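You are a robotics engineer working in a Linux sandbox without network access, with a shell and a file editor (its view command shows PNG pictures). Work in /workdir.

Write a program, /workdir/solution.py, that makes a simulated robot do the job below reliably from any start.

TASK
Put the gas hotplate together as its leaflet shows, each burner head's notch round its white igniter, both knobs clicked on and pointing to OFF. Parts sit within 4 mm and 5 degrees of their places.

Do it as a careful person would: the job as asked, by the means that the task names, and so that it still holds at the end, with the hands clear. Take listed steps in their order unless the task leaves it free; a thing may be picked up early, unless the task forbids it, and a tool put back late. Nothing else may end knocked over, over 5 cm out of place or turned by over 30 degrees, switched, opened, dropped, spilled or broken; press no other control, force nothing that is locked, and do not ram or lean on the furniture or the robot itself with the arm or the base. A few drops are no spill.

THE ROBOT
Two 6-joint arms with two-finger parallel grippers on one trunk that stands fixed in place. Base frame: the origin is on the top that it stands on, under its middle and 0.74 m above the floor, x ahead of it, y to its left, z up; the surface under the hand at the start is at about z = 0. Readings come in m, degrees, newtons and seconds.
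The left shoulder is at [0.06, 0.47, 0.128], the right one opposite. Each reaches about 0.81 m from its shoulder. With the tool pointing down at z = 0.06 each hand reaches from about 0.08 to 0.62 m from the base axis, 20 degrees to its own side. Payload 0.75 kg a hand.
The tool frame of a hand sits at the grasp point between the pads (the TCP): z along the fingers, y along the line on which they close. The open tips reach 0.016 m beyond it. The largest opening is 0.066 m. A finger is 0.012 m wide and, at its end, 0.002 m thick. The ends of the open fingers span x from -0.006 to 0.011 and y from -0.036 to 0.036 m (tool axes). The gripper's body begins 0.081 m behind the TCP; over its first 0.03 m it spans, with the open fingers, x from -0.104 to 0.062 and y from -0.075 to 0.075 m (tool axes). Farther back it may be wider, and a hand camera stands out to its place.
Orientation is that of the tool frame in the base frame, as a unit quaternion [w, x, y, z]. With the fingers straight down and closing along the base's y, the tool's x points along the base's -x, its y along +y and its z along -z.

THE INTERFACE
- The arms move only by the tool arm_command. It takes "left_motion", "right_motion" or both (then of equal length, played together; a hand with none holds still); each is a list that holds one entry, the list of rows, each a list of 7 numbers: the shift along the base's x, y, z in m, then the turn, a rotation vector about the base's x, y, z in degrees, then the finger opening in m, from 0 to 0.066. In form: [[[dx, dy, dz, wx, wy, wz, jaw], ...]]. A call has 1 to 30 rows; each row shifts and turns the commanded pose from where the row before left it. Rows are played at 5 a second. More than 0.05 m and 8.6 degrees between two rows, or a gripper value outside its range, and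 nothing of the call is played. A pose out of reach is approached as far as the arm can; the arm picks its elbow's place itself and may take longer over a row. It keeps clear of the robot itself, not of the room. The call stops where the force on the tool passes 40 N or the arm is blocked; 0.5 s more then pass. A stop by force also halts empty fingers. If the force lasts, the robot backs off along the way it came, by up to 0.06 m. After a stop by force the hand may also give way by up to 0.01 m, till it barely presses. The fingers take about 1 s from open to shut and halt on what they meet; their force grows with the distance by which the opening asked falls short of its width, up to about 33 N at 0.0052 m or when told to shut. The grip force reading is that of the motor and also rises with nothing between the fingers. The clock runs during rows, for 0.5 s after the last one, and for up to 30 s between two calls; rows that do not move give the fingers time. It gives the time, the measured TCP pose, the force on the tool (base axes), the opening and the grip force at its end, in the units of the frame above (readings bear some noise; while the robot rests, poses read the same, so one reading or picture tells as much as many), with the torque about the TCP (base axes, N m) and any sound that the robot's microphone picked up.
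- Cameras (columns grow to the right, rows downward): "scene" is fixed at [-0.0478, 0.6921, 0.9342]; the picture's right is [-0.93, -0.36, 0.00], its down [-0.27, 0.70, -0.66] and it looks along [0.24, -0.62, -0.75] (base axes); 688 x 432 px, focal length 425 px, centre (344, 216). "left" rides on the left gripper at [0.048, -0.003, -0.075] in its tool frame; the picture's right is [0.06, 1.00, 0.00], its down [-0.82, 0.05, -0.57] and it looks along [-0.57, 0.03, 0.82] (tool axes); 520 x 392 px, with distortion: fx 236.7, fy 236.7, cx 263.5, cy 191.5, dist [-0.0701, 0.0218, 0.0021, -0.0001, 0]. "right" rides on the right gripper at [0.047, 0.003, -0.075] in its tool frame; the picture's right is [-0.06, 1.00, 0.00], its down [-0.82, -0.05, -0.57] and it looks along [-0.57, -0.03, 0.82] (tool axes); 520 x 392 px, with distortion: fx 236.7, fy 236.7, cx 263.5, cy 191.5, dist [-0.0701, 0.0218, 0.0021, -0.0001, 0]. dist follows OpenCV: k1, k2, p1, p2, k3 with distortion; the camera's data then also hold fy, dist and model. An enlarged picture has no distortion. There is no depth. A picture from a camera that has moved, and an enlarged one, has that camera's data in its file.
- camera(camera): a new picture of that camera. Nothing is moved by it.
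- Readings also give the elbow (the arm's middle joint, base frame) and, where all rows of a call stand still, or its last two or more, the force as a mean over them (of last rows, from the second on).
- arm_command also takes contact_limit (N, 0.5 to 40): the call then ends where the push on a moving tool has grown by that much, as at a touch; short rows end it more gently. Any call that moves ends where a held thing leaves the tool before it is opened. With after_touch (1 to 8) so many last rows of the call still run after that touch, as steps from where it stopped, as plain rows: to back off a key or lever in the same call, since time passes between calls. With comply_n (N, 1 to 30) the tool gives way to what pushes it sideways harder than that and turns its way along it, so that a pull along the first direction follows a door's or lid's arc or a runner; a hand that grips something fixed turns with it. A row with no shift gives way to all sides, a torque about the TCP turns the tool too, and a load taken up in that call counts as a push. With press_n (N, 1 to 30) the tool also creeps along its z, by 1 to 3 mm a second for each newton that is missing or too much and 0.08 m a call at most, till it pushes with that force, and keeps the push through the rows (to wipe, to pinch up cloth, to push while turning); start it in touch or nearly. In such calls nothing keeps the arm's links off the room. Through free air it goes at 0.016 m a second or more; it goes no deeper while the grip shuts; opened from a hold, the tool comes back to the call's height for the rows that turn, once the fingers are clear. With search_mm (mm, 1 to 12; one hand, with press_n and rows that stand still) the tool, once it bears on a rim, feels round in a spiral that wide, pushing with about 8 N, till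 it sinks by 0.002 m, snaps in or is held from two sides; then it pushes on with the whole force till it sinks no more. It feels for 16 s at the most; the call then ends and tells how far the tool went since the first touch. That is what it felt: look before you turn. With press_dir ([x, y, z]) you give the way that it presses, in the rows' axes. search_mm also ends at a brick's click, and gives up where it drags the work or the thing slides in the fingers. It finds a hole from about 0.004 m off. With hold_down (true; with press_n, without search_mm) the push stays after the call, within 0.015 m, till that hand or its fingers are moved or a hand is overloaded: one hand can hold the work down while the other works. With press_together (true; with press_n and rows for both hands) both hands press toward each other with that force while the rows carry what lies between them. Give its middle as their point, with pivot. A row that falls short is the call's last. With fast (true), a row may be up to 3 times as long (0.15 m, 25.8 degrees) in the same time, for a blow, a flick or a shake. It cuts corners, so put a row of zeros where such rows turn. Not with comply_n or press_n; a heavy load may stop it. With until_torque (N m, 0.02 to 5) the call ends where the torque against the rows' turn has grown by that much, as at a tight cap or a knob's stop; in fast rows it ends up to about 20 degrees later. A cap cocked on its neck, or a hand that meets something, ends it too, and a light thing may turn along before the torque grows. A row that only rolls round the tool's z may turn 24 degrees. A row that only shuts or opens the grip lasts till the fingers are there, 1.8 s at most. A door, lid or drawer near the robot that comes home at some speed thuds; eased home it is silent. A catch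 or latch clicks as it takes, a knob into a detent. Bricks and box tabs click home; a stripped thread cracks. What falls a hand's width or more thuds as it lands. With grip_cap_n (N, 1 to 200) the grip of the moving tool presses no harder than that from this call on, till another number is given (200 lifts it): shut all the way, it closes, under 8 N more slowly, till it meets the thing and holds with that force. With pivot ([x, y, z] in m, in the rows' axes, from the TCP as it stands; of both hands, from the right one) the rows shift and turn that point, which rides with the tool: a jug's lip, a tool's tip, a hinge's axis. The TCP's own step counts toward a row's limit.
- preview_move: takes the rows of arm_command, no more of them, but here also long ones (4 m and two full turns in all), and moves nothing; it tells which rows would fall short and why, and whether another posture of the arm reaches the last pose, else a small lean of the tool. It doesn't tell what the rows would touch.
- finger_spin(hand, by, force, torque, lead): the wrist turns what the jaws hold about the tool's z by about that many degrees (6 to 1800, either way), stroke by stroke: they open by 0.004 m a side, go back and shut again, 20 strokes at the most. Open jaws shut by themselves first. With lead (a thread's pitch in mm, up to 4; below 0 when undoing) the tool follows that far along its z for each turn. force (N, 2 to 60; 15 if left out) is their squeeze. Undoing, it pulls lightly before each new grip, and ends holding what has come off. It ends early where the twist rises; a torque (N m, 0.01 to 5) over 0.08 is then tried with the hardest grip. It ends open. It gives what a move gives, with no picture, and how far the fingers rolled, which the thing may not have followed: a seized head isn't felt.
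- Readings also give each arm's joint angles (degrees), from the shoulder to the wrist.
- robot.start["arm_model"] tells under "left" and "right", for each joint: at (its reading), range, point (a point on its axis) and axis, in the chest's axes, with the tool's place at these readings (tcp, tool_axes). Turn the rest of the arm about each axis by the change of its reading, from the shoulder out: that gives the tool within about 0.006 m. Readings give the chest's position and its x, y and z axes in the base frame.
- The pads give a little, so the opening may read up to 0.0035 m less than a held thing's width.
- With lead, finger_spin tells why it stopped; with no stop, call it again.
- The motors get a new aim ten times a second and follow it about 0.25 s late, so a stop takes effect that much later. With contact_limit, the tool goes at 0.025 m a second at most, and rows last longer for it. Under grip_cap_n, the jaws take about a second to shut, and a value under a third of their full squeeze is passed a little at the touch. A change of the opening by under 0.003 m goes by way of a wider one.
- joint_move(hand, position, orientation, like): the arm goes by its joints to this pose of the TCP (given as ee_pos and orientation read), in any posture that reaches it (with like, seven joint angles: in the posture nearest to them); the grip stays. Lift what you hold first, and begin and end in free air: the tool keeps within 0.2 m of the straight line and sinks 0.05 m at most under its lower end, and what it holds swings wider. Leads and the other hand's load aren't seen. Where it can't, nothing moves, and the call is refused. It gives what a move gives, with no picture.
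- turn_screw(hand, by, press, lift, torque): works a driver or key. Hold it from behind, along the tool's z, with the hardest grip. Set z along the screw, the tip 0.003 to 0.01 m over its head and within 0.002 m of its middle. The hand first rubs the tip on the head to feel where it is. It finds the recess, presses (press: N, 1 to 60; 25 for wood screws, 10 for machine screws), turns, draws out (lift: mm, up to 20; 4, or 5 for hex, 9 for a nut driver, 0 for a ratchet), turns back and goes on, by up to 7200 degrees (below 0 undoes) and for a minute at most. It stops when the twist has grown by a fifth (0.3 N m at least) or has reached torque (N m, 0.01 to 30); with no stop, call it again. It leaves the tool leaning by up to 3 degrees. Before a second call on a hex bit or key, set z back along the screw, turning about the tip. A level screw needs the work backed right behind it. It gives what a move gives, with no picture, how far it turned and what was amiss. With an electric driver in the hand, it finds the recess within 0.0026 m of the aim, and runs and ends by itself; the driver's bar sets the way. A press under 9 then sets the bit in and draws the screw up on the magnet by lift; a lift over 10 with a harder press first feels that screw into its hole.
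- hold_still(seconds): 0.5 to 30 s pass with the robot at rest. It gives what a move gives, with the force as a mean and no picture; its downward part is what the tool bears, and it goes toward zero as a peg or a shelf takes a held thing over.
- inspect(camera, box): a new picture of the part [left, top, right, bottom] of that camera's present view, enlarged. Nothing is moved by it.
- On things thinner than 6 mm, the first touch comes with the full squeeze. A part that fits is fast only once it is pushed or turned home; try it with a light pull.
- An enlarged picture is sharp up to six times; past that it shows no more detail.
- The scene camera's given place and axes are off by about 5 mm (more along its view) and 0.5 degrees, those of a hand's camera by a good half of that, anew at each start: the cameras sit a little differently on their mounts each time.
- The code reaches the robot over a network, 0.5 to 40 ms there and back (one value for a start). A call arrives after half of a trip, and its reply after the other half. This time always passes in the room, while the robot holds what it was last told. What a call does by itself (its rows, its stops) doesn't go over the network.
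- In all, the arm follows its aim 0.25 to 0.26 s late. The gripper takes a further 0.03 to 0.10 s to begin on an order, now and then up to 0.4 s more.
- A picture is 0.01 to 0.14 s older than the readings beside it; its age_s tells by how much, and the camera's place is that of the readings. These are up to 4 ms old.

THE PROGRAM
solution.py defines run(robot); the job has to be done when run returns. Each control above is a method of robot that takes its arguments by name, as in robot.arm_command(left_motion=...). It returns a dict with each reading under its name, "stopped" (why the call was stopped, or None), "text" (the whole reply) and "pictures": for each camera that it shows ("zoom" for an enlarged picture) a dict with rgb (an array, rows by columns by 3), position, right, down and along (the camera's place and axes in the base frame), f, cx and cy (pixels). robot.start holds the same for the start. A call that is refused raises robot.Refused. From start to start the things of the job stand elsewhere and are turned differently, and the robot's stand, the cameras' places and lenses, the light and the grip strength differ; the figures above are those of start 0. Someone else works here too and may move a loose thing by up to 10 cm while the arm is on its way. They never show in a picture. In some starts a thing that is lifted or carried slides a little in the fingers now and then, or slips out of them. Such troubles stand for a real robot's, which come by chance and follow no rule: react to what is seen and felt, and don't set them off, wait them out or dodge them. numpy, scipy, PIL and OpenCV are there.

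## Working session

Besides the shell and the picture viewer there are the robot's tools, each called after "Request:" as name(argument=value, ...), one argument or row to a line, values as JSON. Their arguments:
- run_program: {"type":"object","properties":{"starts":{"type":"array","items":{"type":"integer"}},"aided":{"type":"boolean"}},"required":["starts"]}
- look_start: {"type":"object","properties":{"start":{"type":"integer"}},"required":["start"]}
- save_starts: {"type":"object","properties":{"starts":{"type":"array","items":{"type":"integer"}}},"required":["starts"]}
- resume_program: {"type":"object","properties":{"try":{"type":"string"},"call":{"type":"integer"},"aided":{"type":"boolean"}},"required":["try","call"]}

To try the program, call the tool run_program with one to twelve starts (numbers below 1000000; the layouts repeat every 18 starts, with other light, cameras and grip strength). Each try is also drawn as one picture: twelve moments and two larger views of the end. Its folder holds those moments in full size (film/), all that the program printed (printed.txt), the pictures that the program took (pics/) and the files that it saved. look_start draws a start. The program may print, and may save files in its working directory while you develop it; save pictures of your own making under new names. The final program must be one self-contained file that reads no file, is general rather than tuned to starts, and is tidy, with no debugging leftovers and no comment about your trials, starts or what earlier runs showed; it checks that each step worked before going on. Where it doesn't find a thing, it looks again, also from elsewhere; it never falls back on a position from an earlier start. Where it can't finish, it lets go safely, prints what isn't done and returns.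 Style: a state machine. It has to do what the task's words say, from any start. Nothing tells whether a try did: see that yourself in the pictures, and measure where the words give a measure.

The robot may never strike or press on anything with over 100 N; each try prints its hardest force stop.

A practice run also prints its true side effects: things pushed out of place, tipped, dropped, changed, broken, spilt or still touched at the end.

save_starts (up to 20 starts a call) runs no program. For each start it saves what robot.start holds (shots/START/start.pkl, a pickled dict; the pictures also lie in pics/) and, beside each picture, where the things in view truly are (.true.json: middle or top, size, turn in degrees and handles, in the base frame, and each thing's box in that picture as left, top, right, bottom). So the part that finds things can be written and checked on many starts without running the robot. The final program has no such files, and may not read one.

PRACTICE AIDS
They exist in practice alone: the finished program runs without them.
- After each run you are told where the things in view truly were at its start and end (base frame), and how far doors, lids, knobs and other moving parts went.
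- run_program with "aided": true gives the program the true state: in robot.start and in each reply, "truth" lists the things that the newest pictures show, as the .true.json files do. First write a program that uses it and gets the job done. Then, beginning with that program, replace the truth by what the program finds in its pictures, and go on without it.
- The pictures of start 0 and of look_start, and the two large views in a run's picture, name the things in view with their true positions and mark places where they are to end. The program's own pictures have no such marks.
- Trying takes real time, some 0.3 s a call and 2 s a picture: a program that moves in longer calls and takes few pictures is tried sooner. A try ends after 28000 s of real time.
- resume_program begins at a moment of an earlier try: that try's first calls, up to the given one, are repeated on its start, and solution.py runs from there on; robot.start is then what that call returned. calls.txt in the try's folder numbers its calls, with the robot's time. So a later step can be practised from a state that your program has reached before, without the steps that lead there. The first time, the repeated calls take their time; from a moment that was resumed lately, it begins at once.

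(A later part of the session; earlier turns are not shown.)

```bash
cd /workdir; cat src/a_geom.py src/b_shape.py src/c_things.py
```

```text
"""Puts the gas hotplate together: drip pans, burner heads, caps, grates, knobs.

Things are found by fitting edge models to the cameras' pictures. The arms are
calibrated on the hotplate; each part is then measured in the hand, lined up by
sight and lowered by feel. A part that lies on the wrong side is passed on by
way of the worktop between the arms. The state machine is at the end.
"""
from dataclasses import dataclass
from enum import Enum, auto

import cv2
import numpy as np
from scipy.optimize import least_squares
from scipy.spatial.transform import Rotation

inv = np.linalg.inv
norm = np.linalg.norm


# --------------------------------------------------------------------------
# Poses: 4 x 4 matrices, lengths in mm, angles in degrees
# --------------------------------------------------------------------------

def turn(x=0.0, y=0.0, z=0.0):
    """Rotation matrix of a rotation vector."""
    return Rotation.from_rotvec([x, y, z], degrees=True).as_matrix()


def turn_of(rot):
    """Rotation vector of a rotation matrix."""
    return Rotation.from_matrix(rot).as_rotvec(degrees=True)


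def pose(at=(0, 0, 0), rot=None):
    out = np.eye(4)
    out[:3, 3] = at
    if rot is not None:
        out[:3, :3] = rot
    return out


def apply(frame, points):
    return np.asarray(points, float) @ frame[:3, :3].T + frame[:3, 3]


def moved(frame, step):
    """The frame shifted by step[:3] and turned about its origin by step[3:]."""
    return pose(frame[:3, 3] + step[:3], turn(*step[3:]) @ frame[:3, :3])


def between(start, end):
    """The step that moves start to end."""
    return np.r_[end[:3, 3] - start[:3, 3], turn_of(end[:3, :3] @ start[:3, :3].T)]


def raised(frame, height):
    return pose((0, 0, height)) @ frame


def wrap(angle, period=360.0):
    return (angle + period / 2) % period - period / 2


def heading(vector):
    return np.degrees(np.arctan2(vector[1], vector[0]))


def yaw_of(frame):
    return heading(frame[:2, 0])


def tilt_of(frame):
    return np.degrees(np.arccos(np.clip(frame[2, 2], -1, 1)))


def levelled(frame):
    return pose(frame[:3, 3], turn(z=yaw_of(frame)))


def unit(vectors):
    return vectors / (norm(vectors, axis=-1, keepdims=True) + 1e-12)


# --------------------------------------------------------------------------
# Shapes: the edges to look for and the solid that hides some of them
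# --------------------------------------------------------------------------

def line(start, end, count, fillet=0.0):
    """Edge samples, one a row: place, direction and radius of its rounding."""
    start, end = np.array(start, float), np.array(end, float)
    along = (np.arange(count)[:, None] + 0.5) / count
    return np.c_[start + along * (end - start), np.tile(unit(end - start), (count, 1)),
                 np.full(count, fillet)]


def circle(radius, z, count, at=(0, 0), fillet=0.0, gap=0.0):
    """Edge samples of a level circle that leaves out gap degrees either side of x."""
    angle = np.radians(gap + (360 - 2 * gap) * (np.arange(count) + 0.5) / count)
    cos, sin, one = np.cos(angle), np.sin(angle), np.ones(count)
    return np.c_[at[0] + radius * cos, at[1] + radius * sin, z * one,
                 -sin, cos, 0 * one, fillet * one]


def polygon(corners, z, spacing, fillet=0.0):
    corners = np.c_[np.array(corners, float), np.full(len(corners), z)]
    return np.vstack([line(a, b, max(1, int(norm(b - a) / spacing)), fillet)
                      for a, b in zip(corners, np.roll(corners, -1, axis=0))])


def rectangle(x0, x1, y0, y1, z, spacing, fillet=0.0):
    return polygon([(x0, y0), (x1, y0), (x1, y1), (x0, y1)], z, spacing, fillet)


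def column(radius, z0, z1, count, at=(0, 0)):
    """The two flanks of an upright cylinder."""
    return line((*at, z0), (*at, z1), count, radius)


def fourfold(edges):
    turns = [turn(z=90 * k).T for k in range(4)]
    return np.vstack([np.c_[edges[:, :3] @ rot, edges[:, 3:6] @ rot, edges[:, 6]]
                      for rot in turns])


def slab(*spans, fillet=0.0):
    """Signed distance to a rounded box, each span being (coordinate, low, high)."""
    out = [np.maximum(low - value, value - high) + fillet for value, low, high in spans]
    deepest = np.maximum.reduce(out)
    if not fillet:
        return deepest
    return np.sqrt(sum(np.maximum(o, 0) ** 2 for o in out)) + np.minimum(deepest, 0) - fillet


def block(xs, ys, zs):
    return np.array([(x, y, z) for x in xs for y in ys for z in zs], float)


def drum(radius, z0, z1, at=(0, 0)):
    return np.vstack([circle(radius, z, 24, at)[:, :3] for z in (z0, z1)])


def ring(section):
    """Convex pieces of a ring whose section is given as (radius, z) corners."""
    corners = np.array([(radius, 0, z) for radius, z in section], float)
    return [np.vstack([corners @ turn(z=angle + step) for step in (0, 10, 20)])
            for angle in range(0, 360, 20)]


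class Shape:
    """Edges, solid (signed distance of x, y, z) and convex pieces of one kind of thing."""

    RAY = np.r_[0, 0.5, np.arange(1, 12), np.arange(12, 46, 1.5)].astype(np.float32)

    def __init__(self, edges, solid, hulls):
        edges = np.vstack(edges)
        far_side = edges[edges[:, 6] > 0] * [1, 1, 1, 1, 1, 1, -1]
        self.edges = np.vstack([edges, far_side])
        self.solid = solid
        self.hulls = hulls

    def contour(self, eye):
        """Every edge sample, the rounded ones put where they are seen from the eye."""
        points, tangents = self.edges[:, :3], self.edges[:, 3:6]
        return points + self.edges[:, 6:] * unit(np.cross(tangents, eye - points)), tangents

    def shows(self, points, eye):
        start = points.T.astype(np.float32)[:, :, None]
        way = unit(eye - points).T.astype(np.float32)[:, :, None]
        return self.solid(*(start + way * self.RAY)).min(axis=1) > -0.15


# --------------------------------------------------------------------------
# The things. A part's frame is in the middle of its underside, with x toward
# its notch or pointer. The hotplate's is on its top between the burners, with
# x toward the igniters and OFF.
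# --------------------------------------------------------------------------

PLATE_HEIGHT = 64.0
BURNER_Y = 88.0
STEM_X = -108.0
IGNITER_X = 25.0
FOOT_SPAN = 63.0
FINGERTIP = np.array([3.3, 0.0, 16.0])
TOOL_DOWN = np.diag([-1.0, 1.0, -1.0])


def plate_shape():
    def solid(x, y, z):
        y = np.abs(y)
        well, stem = np.hypot(x, y - BURNER_Y), np.hypot(x - STEM_X, y - BURNER_Y)
        body = slab((x, -141, 81), (y, -181, 181), (z, -PLATE_HEIGHT, 0))
        return np.minimum.reduce([
            np.maximum(body, -slab((well, -50, 46.2), (z, -13.2, 50))),
            slab((well, -14, 14), (z, -30, -2.3)),
            slab((well, -9, 8.6), (z, -30, 11), fillet=2),
            slab((np.hypot(x - IGNITER_X, y - BURNER_Y), -2, 2), (z, -30, 14)),
            slab((stem, -9, 8.7), (z, -9, 2.1)),
            slab((stem, -3, 2.8), (z, -9, 13), fillet=1)])

    lettering = np.vstack([
        rectangle(-4.6, 5.0, 24.8, 26.6, 0, 2), rectangle(-4.6, 5.0, 28.6, 30.4, 0, 2),
        rectangle(-4.6, 5.0, 35.0, 36.8, 0, 2), rectangle(-3.7, 4.1, -25.9, -24.5, 0, 2),
        rectangle(-3.7, -2.4, -30.0, -24.5, 0, 2), circle(4.0, 0, 12, (0.15, -35.05)),
        circle(2.7, 0, 8, (0.15, -35.05)), circle(3.65, 0, 12, (25.7, 6.4)),
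        circle(2.5, 0, 8, (25.7, 6.4)), rectangle(22.1, 29.4, 0.3, 1.6, 0, 2),
        rectangle(22.1, 29.4, -6.1, -4.8, 0, 2), rectangle(28.2, 29.4, -3.6, 1.6, 0, 2),
        rectangle(28.2, 29.4, -10.0, -4.8, 0, 2)])
    edges = [rectangle(-141.2, 81.1, -181.2, 181.2, 0, 5)]
    for y in (BURNER_Y, -BURNER_Y):
        well, stem, igniter = (0, y), (STEM_X, y), (IGNITER_X, y)
        edges += [circle(4.15, 0, 16, (a, y + b))
                  for a in (FOOT_SPAN, -FOOT_SPAN) for b in (FOOT_SPAN, -FOOT_SPAN)]
        edges += [circle(46.2, 0, 40, well), circle(14.05, -2.3, 28, well),
                  column(14.05, -13, -2.3, 4, well), column(8.65, -2.3, 9, 4, well),
                  circle(6.65, 8.8, 20, well, fillet=2), circle(5.75, 11.3, 14, well),
                  column(2.2, -13, 13, 10, igniter), circle(8.7, 2.1, 28, stem),
                  column(2.8, 2.1, 12, 6, stem), circle(1.8, 12, 12, stem, fillet=1),
                  lettering + [*stem, 0, 0, 0, 0, 0]]
    return Shape(edges, solid, [block((-141, 81), (-181, 181), (-PLATE_HEIGHT, 0))])


def leaflet_shape():
    """The leaning board; its frame is on the table in the middle of its front edge."""
    depth, half, height = 149.5, 210.0, 265.0
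    slope = np.hypot(depth, height)

    def solid(x, y, z):
        return np.maximum(slab((x, 0, 193), (y, -half, half), (z, -height, height)),
                          (z * depth - x * height) / slope)

    corners = np.array([(0, -half, 3), (0, half, 3), (depth, half, height), (depth, -half, height)])
    edges = [line(a, b, 40) for a, b in zip(corners, np.roll(corners, -1, axis=0))]
    return Shape(edges, solid, [np.vstack([corners, block((193,), (-half, half), (0,))])])


def pan_shape():
    def solid(x, y, z):
        r = np.hypot(x, y)
        return np.minimum.reduce([
            slab((r, 55.4, 58), (z, 11, 20)), slab((r, 43.4, 58), (z, 11, 13)),
            slab((r - 0.4 * z, 38.2, 40.6), (z, 0, 13)), slab((r, 31.9, 40.6), (z, 0, 2))])

    edges = [circle(58, 20, 90), circle(55.4, 20, 90), circle(58, 11, 60), circle(43.4, 13, 60),
             circle(39, 2, 40), circle(31.9, 2, 60)]
    return Shape(edges, solid, ring([(32, 0), (32, 2), (41, 0), (58, 11), (58, 20), (55, 20)]))


def notch_edges(z):
    cos, sin = np.cos(np.radians(9.3)), np.sin(np.radians(9.3))
    return np.vstack([line((20 * cos, 20 * s, z), (30 * cos, 30 * s, z), 14) for s in (sin, -sin)])


def head_shape():
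    def solid(x, y, z):
        r = np.hypot(x, y)
        notch = np.minimum(x * np.tan(np.radians(9.3)) - np.abs(y), r - 19.6)
        return np.minimum.reduce([
            np.maximum(slab((r, 9.55, 30), (z, 0, 8.8)), notch),
            slab((r, 15.5, 19.6), (z, 0, 20)), slab((r, 9.55, 19.6), (z, 0, 13))])

    edges = [circle(30, 8.8, 80, gap=10), circle(30, 0, 30, gap=10), circle(19.6, 20, 60),
             circle(15.5, 20, 60), circle(9.55, 13, 40), circle(9.55, 1, 40),
             notch_edges(8.8), notch_edges(0)]
    return Shape(edges, solid, [drum(30, 0, 9), drum(20, 9, 20)])


def cap_shape():
    def solid(x, y, z):
        r = np.hypot(x, y)
        return np.minimum.reduce([
            slab((r, -22, 22), (z, 5, 13.5), fillet=1.2), slab((r, -22, 22), (z, 5, 10)),
            slab((r, -14, 14), (z, 0, 15))])

    edges = [circle(20.8, 12.3, 110, fillet=1.2), circle(22, 5, 90), column(22, 5, 12, 3)]
    return Shape(edges, solid, [drum(22, 5, 14), drum(14, 0, 15)])


def grate_shape():
    def solid(x, y, z):
        out, aside = np.maximum(np.abs(x), np.abs(y)), np.minimum(np.abs(x), np.abs(y))
        foot = np.hypot(out - FOOT_SPAN, aside - FOOT_SPAN)
        prong = np.maximum(slab((out, 27, 65), (aside, -3, 2.9), (z, 0, 42)), 42.7 - 0.21 * out - z)
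        return np.minimum.reduce([
            slab((out, 59.8, 66.3), (z, 20, 30)), prong,
            slab((foot, -7, 6.5), (z, 8, 22)), slab((foot, -3, 3), (z, 0, 20))])

    foot = (FOOT_SPAN, FOOT_SPAN)
    side = [line((x, -55, z), (x, 55, z), 22) for x in (59.8, 66.3) for z in (20, 30)]
    side += [line((27, y, 42), (58, y, 42), 10) for y in (2.9, -2.9)]
    side += [line((27, y, 37), (58, y, 30.5), 8) for y in (2.9, -2.9)]
    side += [line((27, -2.5, z), (27, 2.5, z), 3) for z in (37, 42)]
    side += [column(6.5, 8, 20, 4, foot), circle(6.5, 8, 16, foot), column(3, 0, 8, 3, foot)]
    hulls = [block((59, 67), (-67, 67), (20, 30)), block((27, 66), (-3, 3), (30, 42)),
             drum(6.5, 0, 24, foot)]
    return Shape([fourfold(np.vstack(side))], solid,
                 [hull @ turn(z=90 * k) for hull in hulls for k in range(4)])


def pointer_edges():
    return polygon([(16.3, 0), (0.9, 3.55), (0.9, -3.55)], 27.6, 1.0)


def knob_shape():
    def solid(x, y, z):
        return np.minimum(slab((np.hypot(x, y), -19, 19), (z, 0, 12.7)),
                          slab((x, -17.9, 17.9), (y, -5.33, 5.33), (z, 5, 26.7), fillet=2))

    edges = [circle(19, 0, 80), circle(19, 12.7, 80), column(19, 0, 12.7, 6),
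             rectangle(-15.9, 15.9, -3.33, 3.33, 24.7, 1.7, fillet=2), pointer_edges()]
    edges += [column(2, 13.5, 24.5, 5, (x, y)) for x in (15.9, -15.9) for y in (3.33, -3.33)]
    return Shape(edges, solid, [drum(19, 0, 12.7), block((-18, 18), (-5.3, 5.3), (12, 27))])


def finger_shape(gap):
    """The fingers as their own camera sees them, in the tool's frame."""
    edges, hulls = [], []
    for side in (1, -1):
        def place(points):
            return (np.array(points, float) + (0, gap / 2, 0)) * (1, side, 1)

        outline = place([(-12.4, 2.9, -14), (-1.6, -0.15, 15.75), (8.2, -0.05, 16),
                         (8.2, 1.5, 16), (13.9, 15.5, -14)])
        edges += [line(a, b, n) for a, b, n in zip(outline, outline[1:], (24, 12, 2, 24))]
        hulls += [np.vstack([outline, place([(-28, 6, -55), (-28, 34, -55), (21.7, 34.6, -55),
                                             (21.7, 6, -55)])]),
                  place(block((0, 21), (8, 35), (-33, -75)))]
    return Shape(edges, lambda x, y, z: np.ones_like(x), hulls)


def hand_points(gap):
    """Points on the outside of the fingers, the gripper's body and the camera."""
    sections = np.array([(-55, -28, 22, 6, 40), (-32, -20, 22, 5, 38), (-14, -13, 14, 3, 16),
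                         (1, -7, 11, 1, 9), (16, -2, 8, 0, 2)])
    points = []
    for z in (16, 11, 6, 0, -7, -14, -23, -32, -43, -55):
        x0, x1, y0, y1 = (np.interp(z, sections[:, 0], values) for values in sections.T[1:])
        across = gap / 2 + np.array([y0, (y0 + y1) / 2, y1])
        points.append(block((x0, (x0 + x1) / 2, x1), np.r_[across, -across], (z,)))
    points.append(block(np.linspace(-104, 62, 6), np.linspace(-75, 75, 6), (-81, -120)))
    points.append(block((40, 70), (-25, 0, 25), (-62,)))
    return np.vstack(points)


def stand_solid(x, y, z):
    """The robot's own mast and the feet of its arms, in the base frame."""
    mast, foot = np.hypot(x, y), np.hypot(x - 60, np.abs(y) - 470)
    return np.minimum.reduce([
        slab((mast, -49, 49), (z, -50, 48), fillet=1), slab((mast, -37, 37), (z, 0, 115), fillet=5),
        np.hypot(x + 0.35 * np.maximum(z - 100, 0), y) - 22,
        slab((foot, -102, 102), (z, -50, 22)), slab((foot, -68, 68), (z, -50, 170))])


def joined(shape, others):
    """One shape made of a shape and others, these given as (shape, pose in its frame)."""
    def solid(x, y, z):
        distance = shape.solid(x, y, z)
        for other, frame in others:
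            rows = inv(frame)[:3].astype(np.float32)
            distance = np.minimum(distance, other.solid(*[a * x + b * y + c * z + d
                                                          for a, b, c, d in rows]))
        return distance

    edges = [shape.edges] + [
        np.c_[apply(frame, other.edges[:, :3]), other.edges[:, 3:6] @ frame[:3, :3].T,
              other.edges[:, 6]] for other, frame in others]
    return Shape([e[e[:, 6] >= 0] for e in edges], solid, shape.hulls)


@dataclass(eq=False)
class Hold:
    """A way to hold a part: the fingertips' place on it and the hand's heading."""
    at: tuple
    yaw: float
    width: float
    opening: float
    cant: float = 0.0    # slope of the closing line

    def tool(self, angle, lean):
        """The tool in the part's frame, taken round the part and leant about its closing line."""
        rot = turn(x=-self.cant) @ turn(z=self.yaw) @ turn(y=lean) @ TOOL_DOWN
        at = np.array(self.at) + (0, 0, 4 * abs(np.sin(np.radians(lean))))
        return pose(rot=turn(z=angle)) @ pose(at - rot @ FINGERTIP, rot)


@dataclass(eq=False)
class Kind:
    name: str
    shape: Shape
    plan: list             # level edges that stand out from afar
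    radius: float
    height: float
    period: float          # turn after which it looks the same; 0 if it is round
    seat: tuple            # x and z of its place on the hotplate
    entry: float           # z at which it first meets what it goes on
    guided: float          # z from which that guides it
    play: float            # how far off it may be on going in
    holds: list
    step: int              # the holds repeat at every so many degrees round it
    marks: object = None   # edges that tell which way it points


PLATE = plate_shape()
PLATE_PLAN = [rectangle(-141, 81, -181, 181, 0, 6), circle(46, 0, 70, (0, BURNER_Y)),
              circle(46, 0, 70, (0, -BURNER_Y))]
LEAFLET = leaflet_shape()
PAN = Kind("drip pan", pan_shape(), [circle(58, 19, 90), circle(43.4, 12, 50), circle(32, 2, 50)],
           radius=58, height=20, period=0, seat=(0, -11), entry=15, guided=-7, play=1.2,
           holds=[Hold((0, 56.7, 14.3), yaw, 2.5, 16) for yaw in (0, 180)], step=15)
HEAD = Kind("burner head", head_shape(),
            [circle(30, 8, 80), circle(19.5, 19, 30), circle(15.5, 19, 30), circle(9.5, 12, 24)],
            radius=30, height=20, period=360, seat=(0, -2.3), entry=15, guided=7.5, play=0.6,
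            holds=[Hold((0, 0, 10.8), 180, 39, 54)], step=15, marks=notch_edges(8.8))
CAP = Kind("burner cap", cap_shape(), [circle(22.2, 11, 80)],
           radius=22, height=15, period=0, seat=(0, 12.8), entry=18, guided=16.5, play=0.6,
           holds=[Hold((0, 0, 4), 0, 44, 60)], step=15)
GRATE = Kind("grate", grate_shape(),
             [fourfold(line((x, -56, 26), (x, 56, 26), 30)) for x in (59, 67)]
             + [fourfold(line((28, y, 39), (56, y, 39), 10)) for y in (3, -3)],
             radius=96, height=42, period=90, seat=(0, -7.5), entry=0, guided=-1.5, play=0.6,
             holds=[Hold((0, 46, 29.6), yaw, 42.4, 56, cant=17) for yaw in (0, 180)], step=90)
KNOB = Kind("knob", knob_shape(), [circle(19.3, 8, 60)],
            radius=19, height=27, period=360, seat=(STEM_X, 1.5), entry=13, guided=11, play=0.5,
            holds=[Hold((0, 0, 14.2), 0, 10.5, 26)], step=180, marks=pointer_edges())
LEAFLET_ORDER = (PAN, HEAD, CAP, GRATE, KNOB)
```

```bash
cd /workdir; cat src/d_view.py src/e_chain.py src/f_arm.py
```

```text
# --------------------------------------------------------------------------
# Pictures, and fitting shapes to them
# --------------------------------------------------------------------------

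def camera_frame(picture):
    axes = np.array([picture["right"], picture["down"], picture["along"]], float).T
    return pose(1000 * np.array(picture["position"]), turn(*turn_of(axes)))


def toned(rgb):
    """Colours on a scale that gives dark things as much contrast as bright ones."""
    return 100 * np.log(rgb.astype(np.float32) + 30)


def edge_field(tone, blur=1.0, faint=1.0):
    """Sharp edges as doubled-angle direction vectors of length up to one."""
    detail = cv2.GaussianBlur(tone, (0, 0), blur) - 0.8 * cv2.GaussianBlur(tone, (0, 0), 3 * blur)
    gx = cv2.Sobel(detail, cv2.CV_32F, 1, 0, scale=1 / 8)
    gy = cv2.Sobel(detail, cv2.CV_32F, 0, 1, scale=1 / 8)
    xx, yy, xy = (cv2.transform(product, np.full((1, 3), 1 / 3))
                  for product in (gx * gx, gy * gy, gx * gy))
    strongest = cv2.dilate(xx + yy, np.ones((3, 3), np.uint8))
    scale = np.sqrt((xx + yy) * strongest) + faint ** 2
    return np.dstack([(xx - yy) / scale, 2 * xy / scale])


def match(field, pixels, normals):
    """For each shift (as a place in the field), how well the edges at pixels + shift agree."""
    pixels = np.round(pixels).astype(int)
    low = np.minimum(pixels.min(0), 0)
    high = np.maximum(pixels.max(0), 0)
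    stencil = np.zeros((*(high - low + 1)[::-1], 2), np.float32)
    nx, ny = normals.T
    np.add.at(stencil, (pixels[:, 1] - low[1], pixels[:, 0] - low[0]),
              np.c_[nx * nx - ny * ny, 2 * nx * ny] / len(pixels))
    padded = cv2.copyMakeBorder(field, -low[1], high[1], -low[0], high[0], cv2.BORDER_CONSTANT)
    return cv2.matchTemplate(padded, stencil, cv2.TM_CCORR)


class View:
    """An undistorted picture, its camera's pose and a mask of what is in the way."""

    def __init__(self, picture, frame):
        self.rgb = np.ascontiguousarray(picture["rgb"], np.uint8)
        self.tone = toned(self.rgb)
        self.smooth = cv2.GaussianBlur(np.sqrt(self.rgb.astype(np.float32) + 20) * 20, (0, 0), 0.7)
        self.f = float(picture["f"])
        self.centre = np.array([picture["cx"], picture["cy"]]) - 0.5
        self.size = np.array(self.rgb.shape[1::-1])
        self.frame = frame
        self.hidden = np.zeros(self.rgb.shape[:2], np.uint8)

    def local(self, points):
        return (np.asarray(points, float) - self.frame[:3, 3]) @ self.frame[:3, :3]

    def project(self, points):
        local = self.local(points)
        return self.centre + self.f * local[..., :2] / np.maximum(local[..., 2:], 1.0)

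    def project_plane(self, plane, grid):
        """The pixels of a grid of (x, y) on a plane."""
        lens = np.array([[self.f, 0, self.centre[0]], [0, self.f, self.centre[1]], [0, 0, 1]])
        scaled = cv2.transform(grid, lens @ (inv(self.frame) @ plane)[:3, [0, 1, 3]])
        return scaled[..., :2] / np.maximum(scaled[..., 2:], 1.0)

    def scale_at(self, point):
        """Pixels per mm."""
        return self.f / max(self.local(point)[2], 30.0)

    def on_level(self, pixels, z):
        """Where the rays through the pixels meet the level z."""
        pixels = np.atleast_2d(pixels)
        rays = np.c_[(pixels - self.centre) / self.f, np.ones(len(pixels))] @ self.frame[:3, :3].T
        return self.frame[:3, 3] + rays * (z - self.frame[2, 3]) / np.minimum(rays[:, 2:], -1e-3)

    def silhouette(self, hulls, frame):
        mask = np.zeros_like(self.hidden)
        for hull in hulls:
            points = apply(frame, hull)
            points = points[self.local(points)[:, 2] > 8]
            if len(points) > 2:
                pixels = np.round(self.project(points)).astype(np.int32)
                cv2.fillConvexPoly(mask, cv2.convexHull(pixels), 1)
        return mask

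    def hide(self, hulls, frame, margin=2.0):
        """Masks what a thing covers, and margin mm round it."""
        clear = cv2.distanceTransform(1 - self.silhouette(hulls, frame), cv2.DIST_L2, 3)
        self.hidden[clear < 2 + margin * self.scale_at(frame[:3, 3])] = 1

    def free(self, pixels):
        """Which of the pixels are in the picture and not masked."""
        (cols, rows), (width, height) = np.moveaxis(pixels, -1, 0), self.size
        inside = (cols > 3) & (rows > 3) & (cols < width - 4) & (rows < height - 4)
        spot = tuple(np.where(inside, values + 0.5, 0).astype(int) for values in (rows, cols))
        return inside & (self.hidden[spot] == 0)

    def sample(self, image, pixels):
        return cv2.remap(image, pixels.astype(np.float32), None, cv2.INTER_LINEAR,
                         borderMode=cv2.BORDER_REPLICATE)

    def outline(self, shape, frame):
        """The edge samples that can be seen: their numbers, places, pixels and normals."""
        eye = apply(inv(frame), self.frame[:3, 3])
        points, tangents = shape.contour(eye)
        pixels = self.project(apply(frame, points))
        index = np.flatnonzero(self.free(pixels))
        index = index[shape.shows(points[index], eye)]
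        points, pixels = points[index], pixels[index]
        along = unit(self.project(apply(frame, points + 0.1 * tangents[index])) - pixels)
        return index, points, pixels, along[:, ::-1] * [1, -1]

    def edges_across(self, pixels, normals, reach):
        """Offsets along each normal at which an edge may lie, and how clear each is (0 to 1)."""
        steps = np.arange(-reach - 4, reach + 5)
        across = pixels[:, None] + steps[:, None] * normals[:, None]
        along = (normals[:, ::-1] * [1, -1])[:, None]
        strips = [self.sample(self.smooth, across + k * along) for k in (-1.5, 0, 1.5)]
        profile = sum(strips) / 3
        slope = norm(profile[:, 2:] - profile[:, :-2], axis=2) / 2
        skew = norm(strips[2] - strips[0], axis=2)[:, 4:-4] / 3
        before, here, after = slope[:, 2:-4], slope[:, 3:-3], slope[:, 4:-2]
        rise = here - np.minimum(slope[:, :-6], slope[:, 6:])
        peak = (here >= before) & (here > after) & (skew < 0.5 * here + 0.5) & (rise > 0.4 * here)
        offset = steps[4:-4] + 0.5 * (after - before) / np.maximum(2 * here - before - after, 1e-3)
        clarity = np.clip((rise - 0.8) / 2.5, 0, 1) * peak * self.free(across[:, 4:-4])
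        return np.where(peak, offset, 0), clarity

    def slide(self, shape, frame, reach):
        """The frame shifted across the view by up to reach mm to where the edges agree best."""
        _, points, pixels, normals = self.outline(shape, frame)
        if len(points) < 12:
            return frame, 0.0
        scale = self.scale_at(apply(frame, points.mean(0)))
        shrink = min(1.0, 1.2 / scale)
        size = tuple(np.round(self.size * shrink).astype(int))
        field = edge_field(cv2.resize(self.tone, size, interpolation=cv2.INTER_AREA))
        field[cv2.resize(self.hidden, size, interpolation=cv2.INTER_NEAREST) > 0] = 0
        middle = np.round(pixels.mean(0) * shrink)
        score = match(field, (pixels + 0.5) * shrink - 0.5 - middle, normals)
        score = cv2.GaussianBlur(score, (0, 0), 0.8)
        rows, cols = np.indices(score.shape)
        score[np.hypot(cols - middle[0], rows - middle[1]) > reach * scale * shrink] = -1
        _, best, _, spot = cv2.minMaxLoc(score)
        shift = self.frame[:3, :2] @ (spot - middle) / (scale * shrink)
        return pose(shift) @ frame, best


class Fit:
    """The pose at which a shape lies on the edges in some views.

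    guess and spread (standard deviations of its shift and turn) hold what the
    edges leave open; slack is how far (mm) an edge may be from its start.
    """

    def __init__(self, views, shape, guess, spread, slack=2.0, start=None):
        self.frame = guess if start is None else start
        self.support, self.count, self.info = 0.0, 0, np.zeros((6, 6))
        prior = np.diag(1 / np.square(np.array(spread, float)))
        for stage in (1.0, 0.6, 0.35, 0.2, 0.0, 0.0):
            found = [self._search(view, shape, slack * stage) for view in views]
            found = [edges for edges in found if edges]
            if not found:
                self.support, self.count = 0.0, 0
                return
            for _ in range(4):
                rows, miss, weight, hit = map(np.concatenate, zip(*map(self._equations, found)))
                self.info = rows.T @ (rows * weight[:, None])
                pull = rows.T @ (weight * miss) - prior @ between(guess, self.frame)
                self.frame = moved(self.frame, np.linalg.solve(self.info + prior, pull))
            self.support, self.count = float(hit.mean()), len(hit)

    def _search(self, view, shape, slack):
        _, points, pixels, normals = view.outline(shape, self.frame)
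        if len(points) < 12:
            return None
        scale = view.scale_at(apply(self.frame, points.mean(0)))
        width = max(slack * scale, 0.15 * scale, 0.8)
        offset, clarity = view.edges_across(pixels, normals, int(2.5 * width) + 2)
        return view, points, pixels, normals, offset, clarity, width

    def _equations(self, found):
        view, points, pixels, normals, offset, clarity, width = found
        places = apply(self.frame, points)
        now = view.project(places)
        apart = offset - np.sum((now - pixels) * normals, axis=1, keepdims=True)
        likely = clarity * np.exp(-0.5 * (apart / width) ** 2)
        total = likely.sum(1)
        inward = -np.sum(normals * (now - view.centre), axis=1) / view.f
        slope = np.c_[normals, inward] @ view.frame[:3, :3].T * view.f / view.local(places)[:, 2:]
        rows = np.c_[slope, np.radians(np.cross(places - self.frame[:3, 3], slope))]
        miss = (likely * apart).sum(1) / (total + 1e-9)
        return rows, miss, total / (total + 0.15) / width ** 2, likely.max(1) > 0.25


# --------------------------------------------------------------------------
# The arms
# --------------------------------------------------------------------------

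class Chain:
    """Kinematics of one arm, from the robot's own description of it."""

    def __init__(self, model, chest):
        self.used = [k for k, (low, high) in enumerate(model["range"]) if high > low]
        self.rest = np.array(model["at"])[self.used]
        self.limits = np.array(model["range"])[self.used]
        self.points = apply(chest, 1000 * np.array(model["point"])[self.used])
        self.axes = unit(np.array(model["axis"])[self.used] @ chest[:3, :3].T)
        axes = turn(*turn_of(np.array(model["tool_axes"]).T))
        self.tool = chest @ pose(1000 * np.array(model["tcp"]), axes)

    def forward(self, joints):
        """Tool pose, its change per degree of each joint, and the places of the joints."""
        turns = Rotation.from_rotvec(self.axes * (joints - self.rest)[:, None], degrees=True)
        rot, at = np.eye(3), np.zeros(3)
        points, axes = np.zeros((2, 6, 3))
        for k, own in enumerate(turns.as_matrix()):
            points[k], axes[k] = rot @ self.points[k] + at, rot @ self.axes[k]
            rot = rot @ own
            at = points[k] - rot @ self.points[k]
        tool = pose(at, rot) @ self.tool
        return tool, np.c_[np.radians(np.cross(axes, tool[:3, 3] - points)), axes].T, points

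    def solve(self, tool, joints):
        """Joint angles near the given ones that reach the pose, or None."""
        for _ in range(30):
            now, jacobian, _ = self.forward(joints)
            step = between(now, tool)
            if norm(step) < 0.01:
                return joints
            change = np.linalg.solve(jacobian.T @ jacobian + 1e-4 * np.eye(6), jacobian.T @ step)
            joints = joints + change * min(1, 20 / np.abs(change).max())
        return None

    def room(self, joints):
        """Degrees left to the nearest end of a joint's range."""
        if joints is None:
            return -180.0
        return min((joints - self.limits[:, 0]).min(), (self.limits[:, 1] - joints).min())


class Trouble(Exception):
    """A step has not worked."""


class Stuck(Trouble):
    """Something holds the hand down."""


class Arm:
    """One arm with its camera. Poses given and taken are the true ones, not the read ones."""

    FRICTION = np.array([0.12, 1.0, 0.35, 0.1, 0.2, 0.12])   # degrees that each joint trails
    HEAVY = np.array([False, True, True, False, False, False])
    OPEN = 66.0

    def __init__(self, robot, side):
        self.robot, self.side = robot, side
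        start = robot.start
        chest = pose(1000 * np.array(start["chest position"]),
                     turn(*turn_of(np.array(start["chest axes"]).T)))
        self.chain = Chain(start["arm_model"][side], chest)
        self.shoulder = self.chain.points[1]
        self.offsets = np.zeros(6)    # true less read joint angles
        self.fix = np.eye(4)          # what the offsets leave over at the place of work
        self.lag = np.zeros(6)        # commanded less read joint angles, apart from the sag
        self.grip = None              # pose of what is held, in the tool's frame
        self.unloaded = None          # upward force on the way down, while nothing bears the tool
        self.jaw = self.OPEN
        self.sounds = ""
        self._take(start)
        self.lens = start["pictures"][side]
        self.given_mount = inv(self.chain.forward(self.joints)[0]) @ camera_frame(self.lens)
        self.mount = self.given_mount

    def _take(self, reply):
        def reading(name):
            return np.array(reply[f"{self.side}_{name}"], float)

        read = pose(1000 * reading("ee_pos"),
                    Rotation.from_quat(np.roll(reading("orientation"), -1)).as_matrix())
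        self._take_pose(read, reading("joint angles")[self.chain.used])
        self.gap = 1000 * float(reading("finger_gap"))
        self.force = reading("mean force" if f"{self.side}_mean force" in reply else "force")

    def _take_pose(self, read, near):
        joints = self.chain.solve(read, near)
        self.joints = near if joints is None else joints

    @property
    def tool(self):
        return self.tool_at(self.joints)

    def tool_at(self, joints):
        return self.fix @ self.chain.forward(joints + self.offsets)[0]

    def hulls(self):
        """Boxes round the arm's links, for masking it in pictures."""
        tool, _, joints = self.chain.forward(self.joints)
        knots, cube = [joints[0], joints[2], joints[4], tool[:3, 3]], block(*[(-45, 45)] * 3)
        return [np.vstack([a + cube, b + cube]) for a, b in zip(knots, knots[1:])]

    def outward(self, point):
        """Heading from the shoulder to a point."""
        return heading(np.asarray(point)[:2] - self.shoulder[:2])

    def drawn_in(self, tool, radius):
        """The pose brought to within a radius of the shoulder, and within reach."""
        out = (tool[:3, 3] - self.shoulder) * (1, 1, 0)
        for pull in max(norm(out) - radius, 0) + np.arange(0, 200, 8):
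            nearer = pose(-pull * unit(out)) @ tool
            if self.room(nearer) > 2:
                return nearer
        return tool

    def posture(self, tool):
        """Read joint angles, with elbow and wrist up, for a true pose; None if there are none."""
        chain, tool = self.chain, inv(self.fix) @ tool
        swing = wrap(self.outward(tool[:3, 3]) - self.outward(chain.tool[:3, 3]))
        joints = chain.rest + [swing * chain.axes[0, 2], 0, 0, 0, 0, 0]
        now, jacobian, _ = chain.forward(joints)
        joints[5] += wrap(yaw_of(tool) - yaw_of(now)) * jacobian[5, 5]
        joints = chain.solve(tool, joints)
        return None if joints is None else wrap(joints - self.offsets)

    def room(self, tool):
        """Degrees that the joints have left at a pose, a straight elbow counting as an end."""
        joints = self.posture(tool)
        return -180.0 if joints is None else min(self.chain.room(joints), (joints[2] - 28) / 2)

    def route(self, goals, speed=40.0):
        """Joint angles on the way through the poses, going round the shoulder."""
        path = [self.joints]
        for goal in goals:
            path += self._leg(path[-1], goal, speed)
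        return path

    def move(self, *goals, speed=40.0):
        """Goes through the poses; a joint that turns back is led by its friction."""
        path = self.route(goals, speed)
        lag, aims = self.lag, [self.joints + self.lag]
        for before, after in zip(path, path[1:]):
            way = np.sign(after - before)
            missing = np.maximum(self.FRICTION - lag * way, 0)
            lead = way * missing * np.minimum(1, np.abs(after - before) / 0.15)
            lag = lag + lead
            if len(aims) == 1 and np.abs(lead).max() > 0.5:
                aims.append(before + lag)
            aims.append(after + lag)
        self._play(aims)
        wanted, short = path[-1] - path[0], path[-1] - self.joints
        followed = (short * np.sign(wanted) < 0.4 * np.abs(wanted)) & (np.abs(wanted) > 0.08)
        self.lag = np.clip(np.where(followed, lag, self.lag), -self.FRICTION, self.FRICTION)

    def _leg(self, first, goal, speed):
        last = self.posture(goal)
        if self.chain.room(last) < 1.5:
            raise Trouble("a pose is out of reach")
        start, end = (self.chain.forward(joints)[0] for joints in (first, last))
        polar = np.array([[norm(p[:2] - self.shoulder[:2]), self.outward(p), p[2]]
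                          for p in (start[:3, 3], end[:3, 3])])
        count = max(norm(end[:3, 3] - start[:3, 3]) / speed, np.abs(last - first).max() / 7)
        path = [first]
        for share in np.linspace(0, 1, int(1.5 * count) + 2)[1:-1]:
            share = share * share * (3 - 2 * share)
            radius, angle, z = polar[0] + share * (polar[1] - polar[0])
            at = np.r_[self.shoulder[:2], z] + turn(z=angle) @ (radius, 0, 0)
            blend = first + share * (last - first)
            joints = self.chain.solve(pose(at, self.chain.forward(blend)[0][:3, :3]), blend)
            path.append(joints if self.chain.room(joints) > 1.5 else blend)
        return path[1:] + [last]

    def _sag(self, joints):
        """Degrees by which the arm's weight bends each joint."""
        tool, _, points = self.chain.forward(joints)
        wrist, tip = (norm(point[:2] - self.shoulder[:2]) for point in (points[4], tool[:3, 3]))
        return np.array([0, wrist / 420, 0.3, 0, (tip - wrist) / 230, 0])

    def _play(self, aims, rest=2):
        """Plays commanded joint angles, the first being the present ones, as rows."""
        tools = [self.chain.forward(aim - self._sag(aim))[0] for aim in aims]
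        rows = []
        for before, after in zip(tools, tools[1:]):
            step = between(before, after)
            parts = int(max(norm(step[:3]) / 49, norm(step[3:]) / 8.4)) + 1
            rows += [np.r_[step[:3] / 1000, step[3:]] / parts] * parts
        rows = [[*map(float, row), self.jaw / 1000] for row in rows + [np.zeros(6)] * rest]
        for first in range(0, len(rows), 30):
            motion = {f"{self.side}_motion": [rows[first:first + 30]]}
            reply = self.robot.arm_command(**motion)
            self._take(reply)
            self.sounds += str(reply.get("heard", ""))
            stop = reply["stopped"] or next((key for key in reply if "out of reach" in key), None)
            if stop:
                self.lag = np.zeros(6)
                raise Trouble(stop)
        self.lag = aims[-1] - self.joints

    def ease(self):
        """Takes the command back up till the tool bears only lightly."""
        for _ in range(10):
            if self.force[2] - self.unloaded > 3.5:
                lag, jacobian = self.lag, self.chain.forward(self.joints)[1]
                up = np.linalg.solve(jacobian, (0, 0, 1.2, 0, 0, 0))
                self._play([self.joints + lag, self.joints + lag + up])
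                self.lag = lag

    def set_jaw(self, opening):
        self.jaw = float(np.clip(opening, 0, self.OPEN))
        self._play([self.joints + self.lag], rest=4)

    def _tip(self):
        """The point that counts, in the tool's frame: the held part's foot, else the fingertips."""
        return pose(FINGERTIP if self.grip is None else self.grip[:3, 3])

    def miss(self, goal):
        """The step from the tip to where it is when the tool is at a pose."""
        return between(self.tool @ self._tip(), goal @ self._tip())

    def nudge(self, goal, drop=0.0):
        """A small step toward a pose, taken sideways by the light joints and down by drop."""
        tool = self.tool
        jacobian = self.chain.forward(self.joints + self.offsets)[1]
        rows = jacobian.copy()
        rows[:3] += np.cross(np.radians(jacobian[3:].T), tool[:3, :3] @ self._tip()[:3, 3]).T
        weights = np.array([1, 1, 0.05, 0.5, 0.5, 1])
        rows *= weights[:, None]
        effort = np.diag(np.where(self.HEAVY, 30, 0.2))
        sideways = np.linalg.solve(rows.T @ rows + effort ** 2,
                                   rows.T @ (weights * self.miss(goal) * [1, 1, 0, 1, 1, 1]))
        self.move(raised(moved(tool, 0.8 * jacobian @ sideways), -drop))

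    def settle(self, goal, within, nudges=8):
        """Nudges the tool till it is over or under the pose."""
        for _ in range(nudges):
            miss = self.miss(goal)
            if norm(miss[:2]) < within and abs(miss[5]) < 0.6 * within:
                return
            self.nudge(goal)

    def approach(self, goal, within):
        """Comes down to a pose through free air, by ever shorter steps."""
        for _ in range(12):
            above = -self.miss(goal)[2]
            if above > 9:
                self.move(raised(goal, 0.3 * above + 2))
            elif above > 0.7:
                self.nudge(goal, min(above, 0.6 * above + 0.6))
        self.settle(goal, within)
        self.unloaded = None

    def lower(self, goal, push, steer_to=np.inf):
        """Feels its way down toward a pose till something bears push newtons.

        The tool is steered while it is over steer_to mm above the pose, and is then left to
        whatever guides it.
        """
        if self.unloaded is None:
            self.unloaded = self.force[2]
        sinking = True
        for _ in range(120):
            above, borne = -self.miss(goal)[2], self.force[2] - self.unloaded
            if borne > push + 2 * sinking or above < 0.3:
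                break
            drop = min(above, 1.8)
            if above > steer_to and borne < 2.5:
                self.nudge(goal, drop)
            else:
                self.move(raised(self.tool, -drop))
            sinking = above + self.miss(goal)[2] > 0.75 * drop
            if sinking and abs(self.force[2] - self.unloaded) < 3:
                self.unloaded += 0.4 * (self.force[2] - self.unloaded)
        self.ease()

    def rise(self, height, pull=15):
        """Goes straight up, at first by short steps that take up the friction without straying.

        Gives up where the tool stays put under a pull of so many newtons.
        """
        start, done = self.tool, 0.0
        self.unloaded = None
        for _ in range(25):
            self.move(raised(start, min(1.7 * max(done, 0) + 2, height)))
            before, done = done, self.tool[2, 3] - start[2, 3]
            if done > height - 1.5:
                return
            if done - before < 0.7 and self.force[2] < -pull:
                break
        for _ in range(8):
            if self.force[2] < -4:
                self.move(raised(self.tool, -1))
        raise Stuck("the hand does not come up")

    def let_down(self):
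        """Lowers what is held straight down till something bears it."""
        if self.grip is not None:
            self.lower(raised(self.tool, -apply(self.tool, FINGERTIP)[2]), push=4)

    def let_go(self):
        self.grip = None
        if self.jaw < self.gap + 3 < self.OPEN:
            self.set_jaw(self.gap + 14)

    def look(self, points=None, box=None):
        """A view enlarged on some points or a box of pixels, with the fingers masked."""
        if box is None:
            box = box_round(View(self.lens, self.tool @ self.mount), points)
        picture = self.robot.inspect(camera=self.side, box=box)["pictures"]["zoom"]
        self._take_pose(camera_frame(picture) @ inv(self.given_mount), self.joints)
        view = View(picture, self.tool @ self.mount)
        view.hide(finger_shape(self.gap).hulls, self.tool, margin=1.0)
        return view


def box_round(view, points):
    """The box of pixels that holds what the view can show of the points."""
    low, high = np.zeros(2), view.size
    if points is not None:
        pixels = view.project(points)
        low = np.clip(pixels.min(0), 0, view.size - view.size / 6)
        high = np.clip(pixels.max(0), low + view.size / 6, view.size)
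    return [int(value) for value in (*low, *high)]
```

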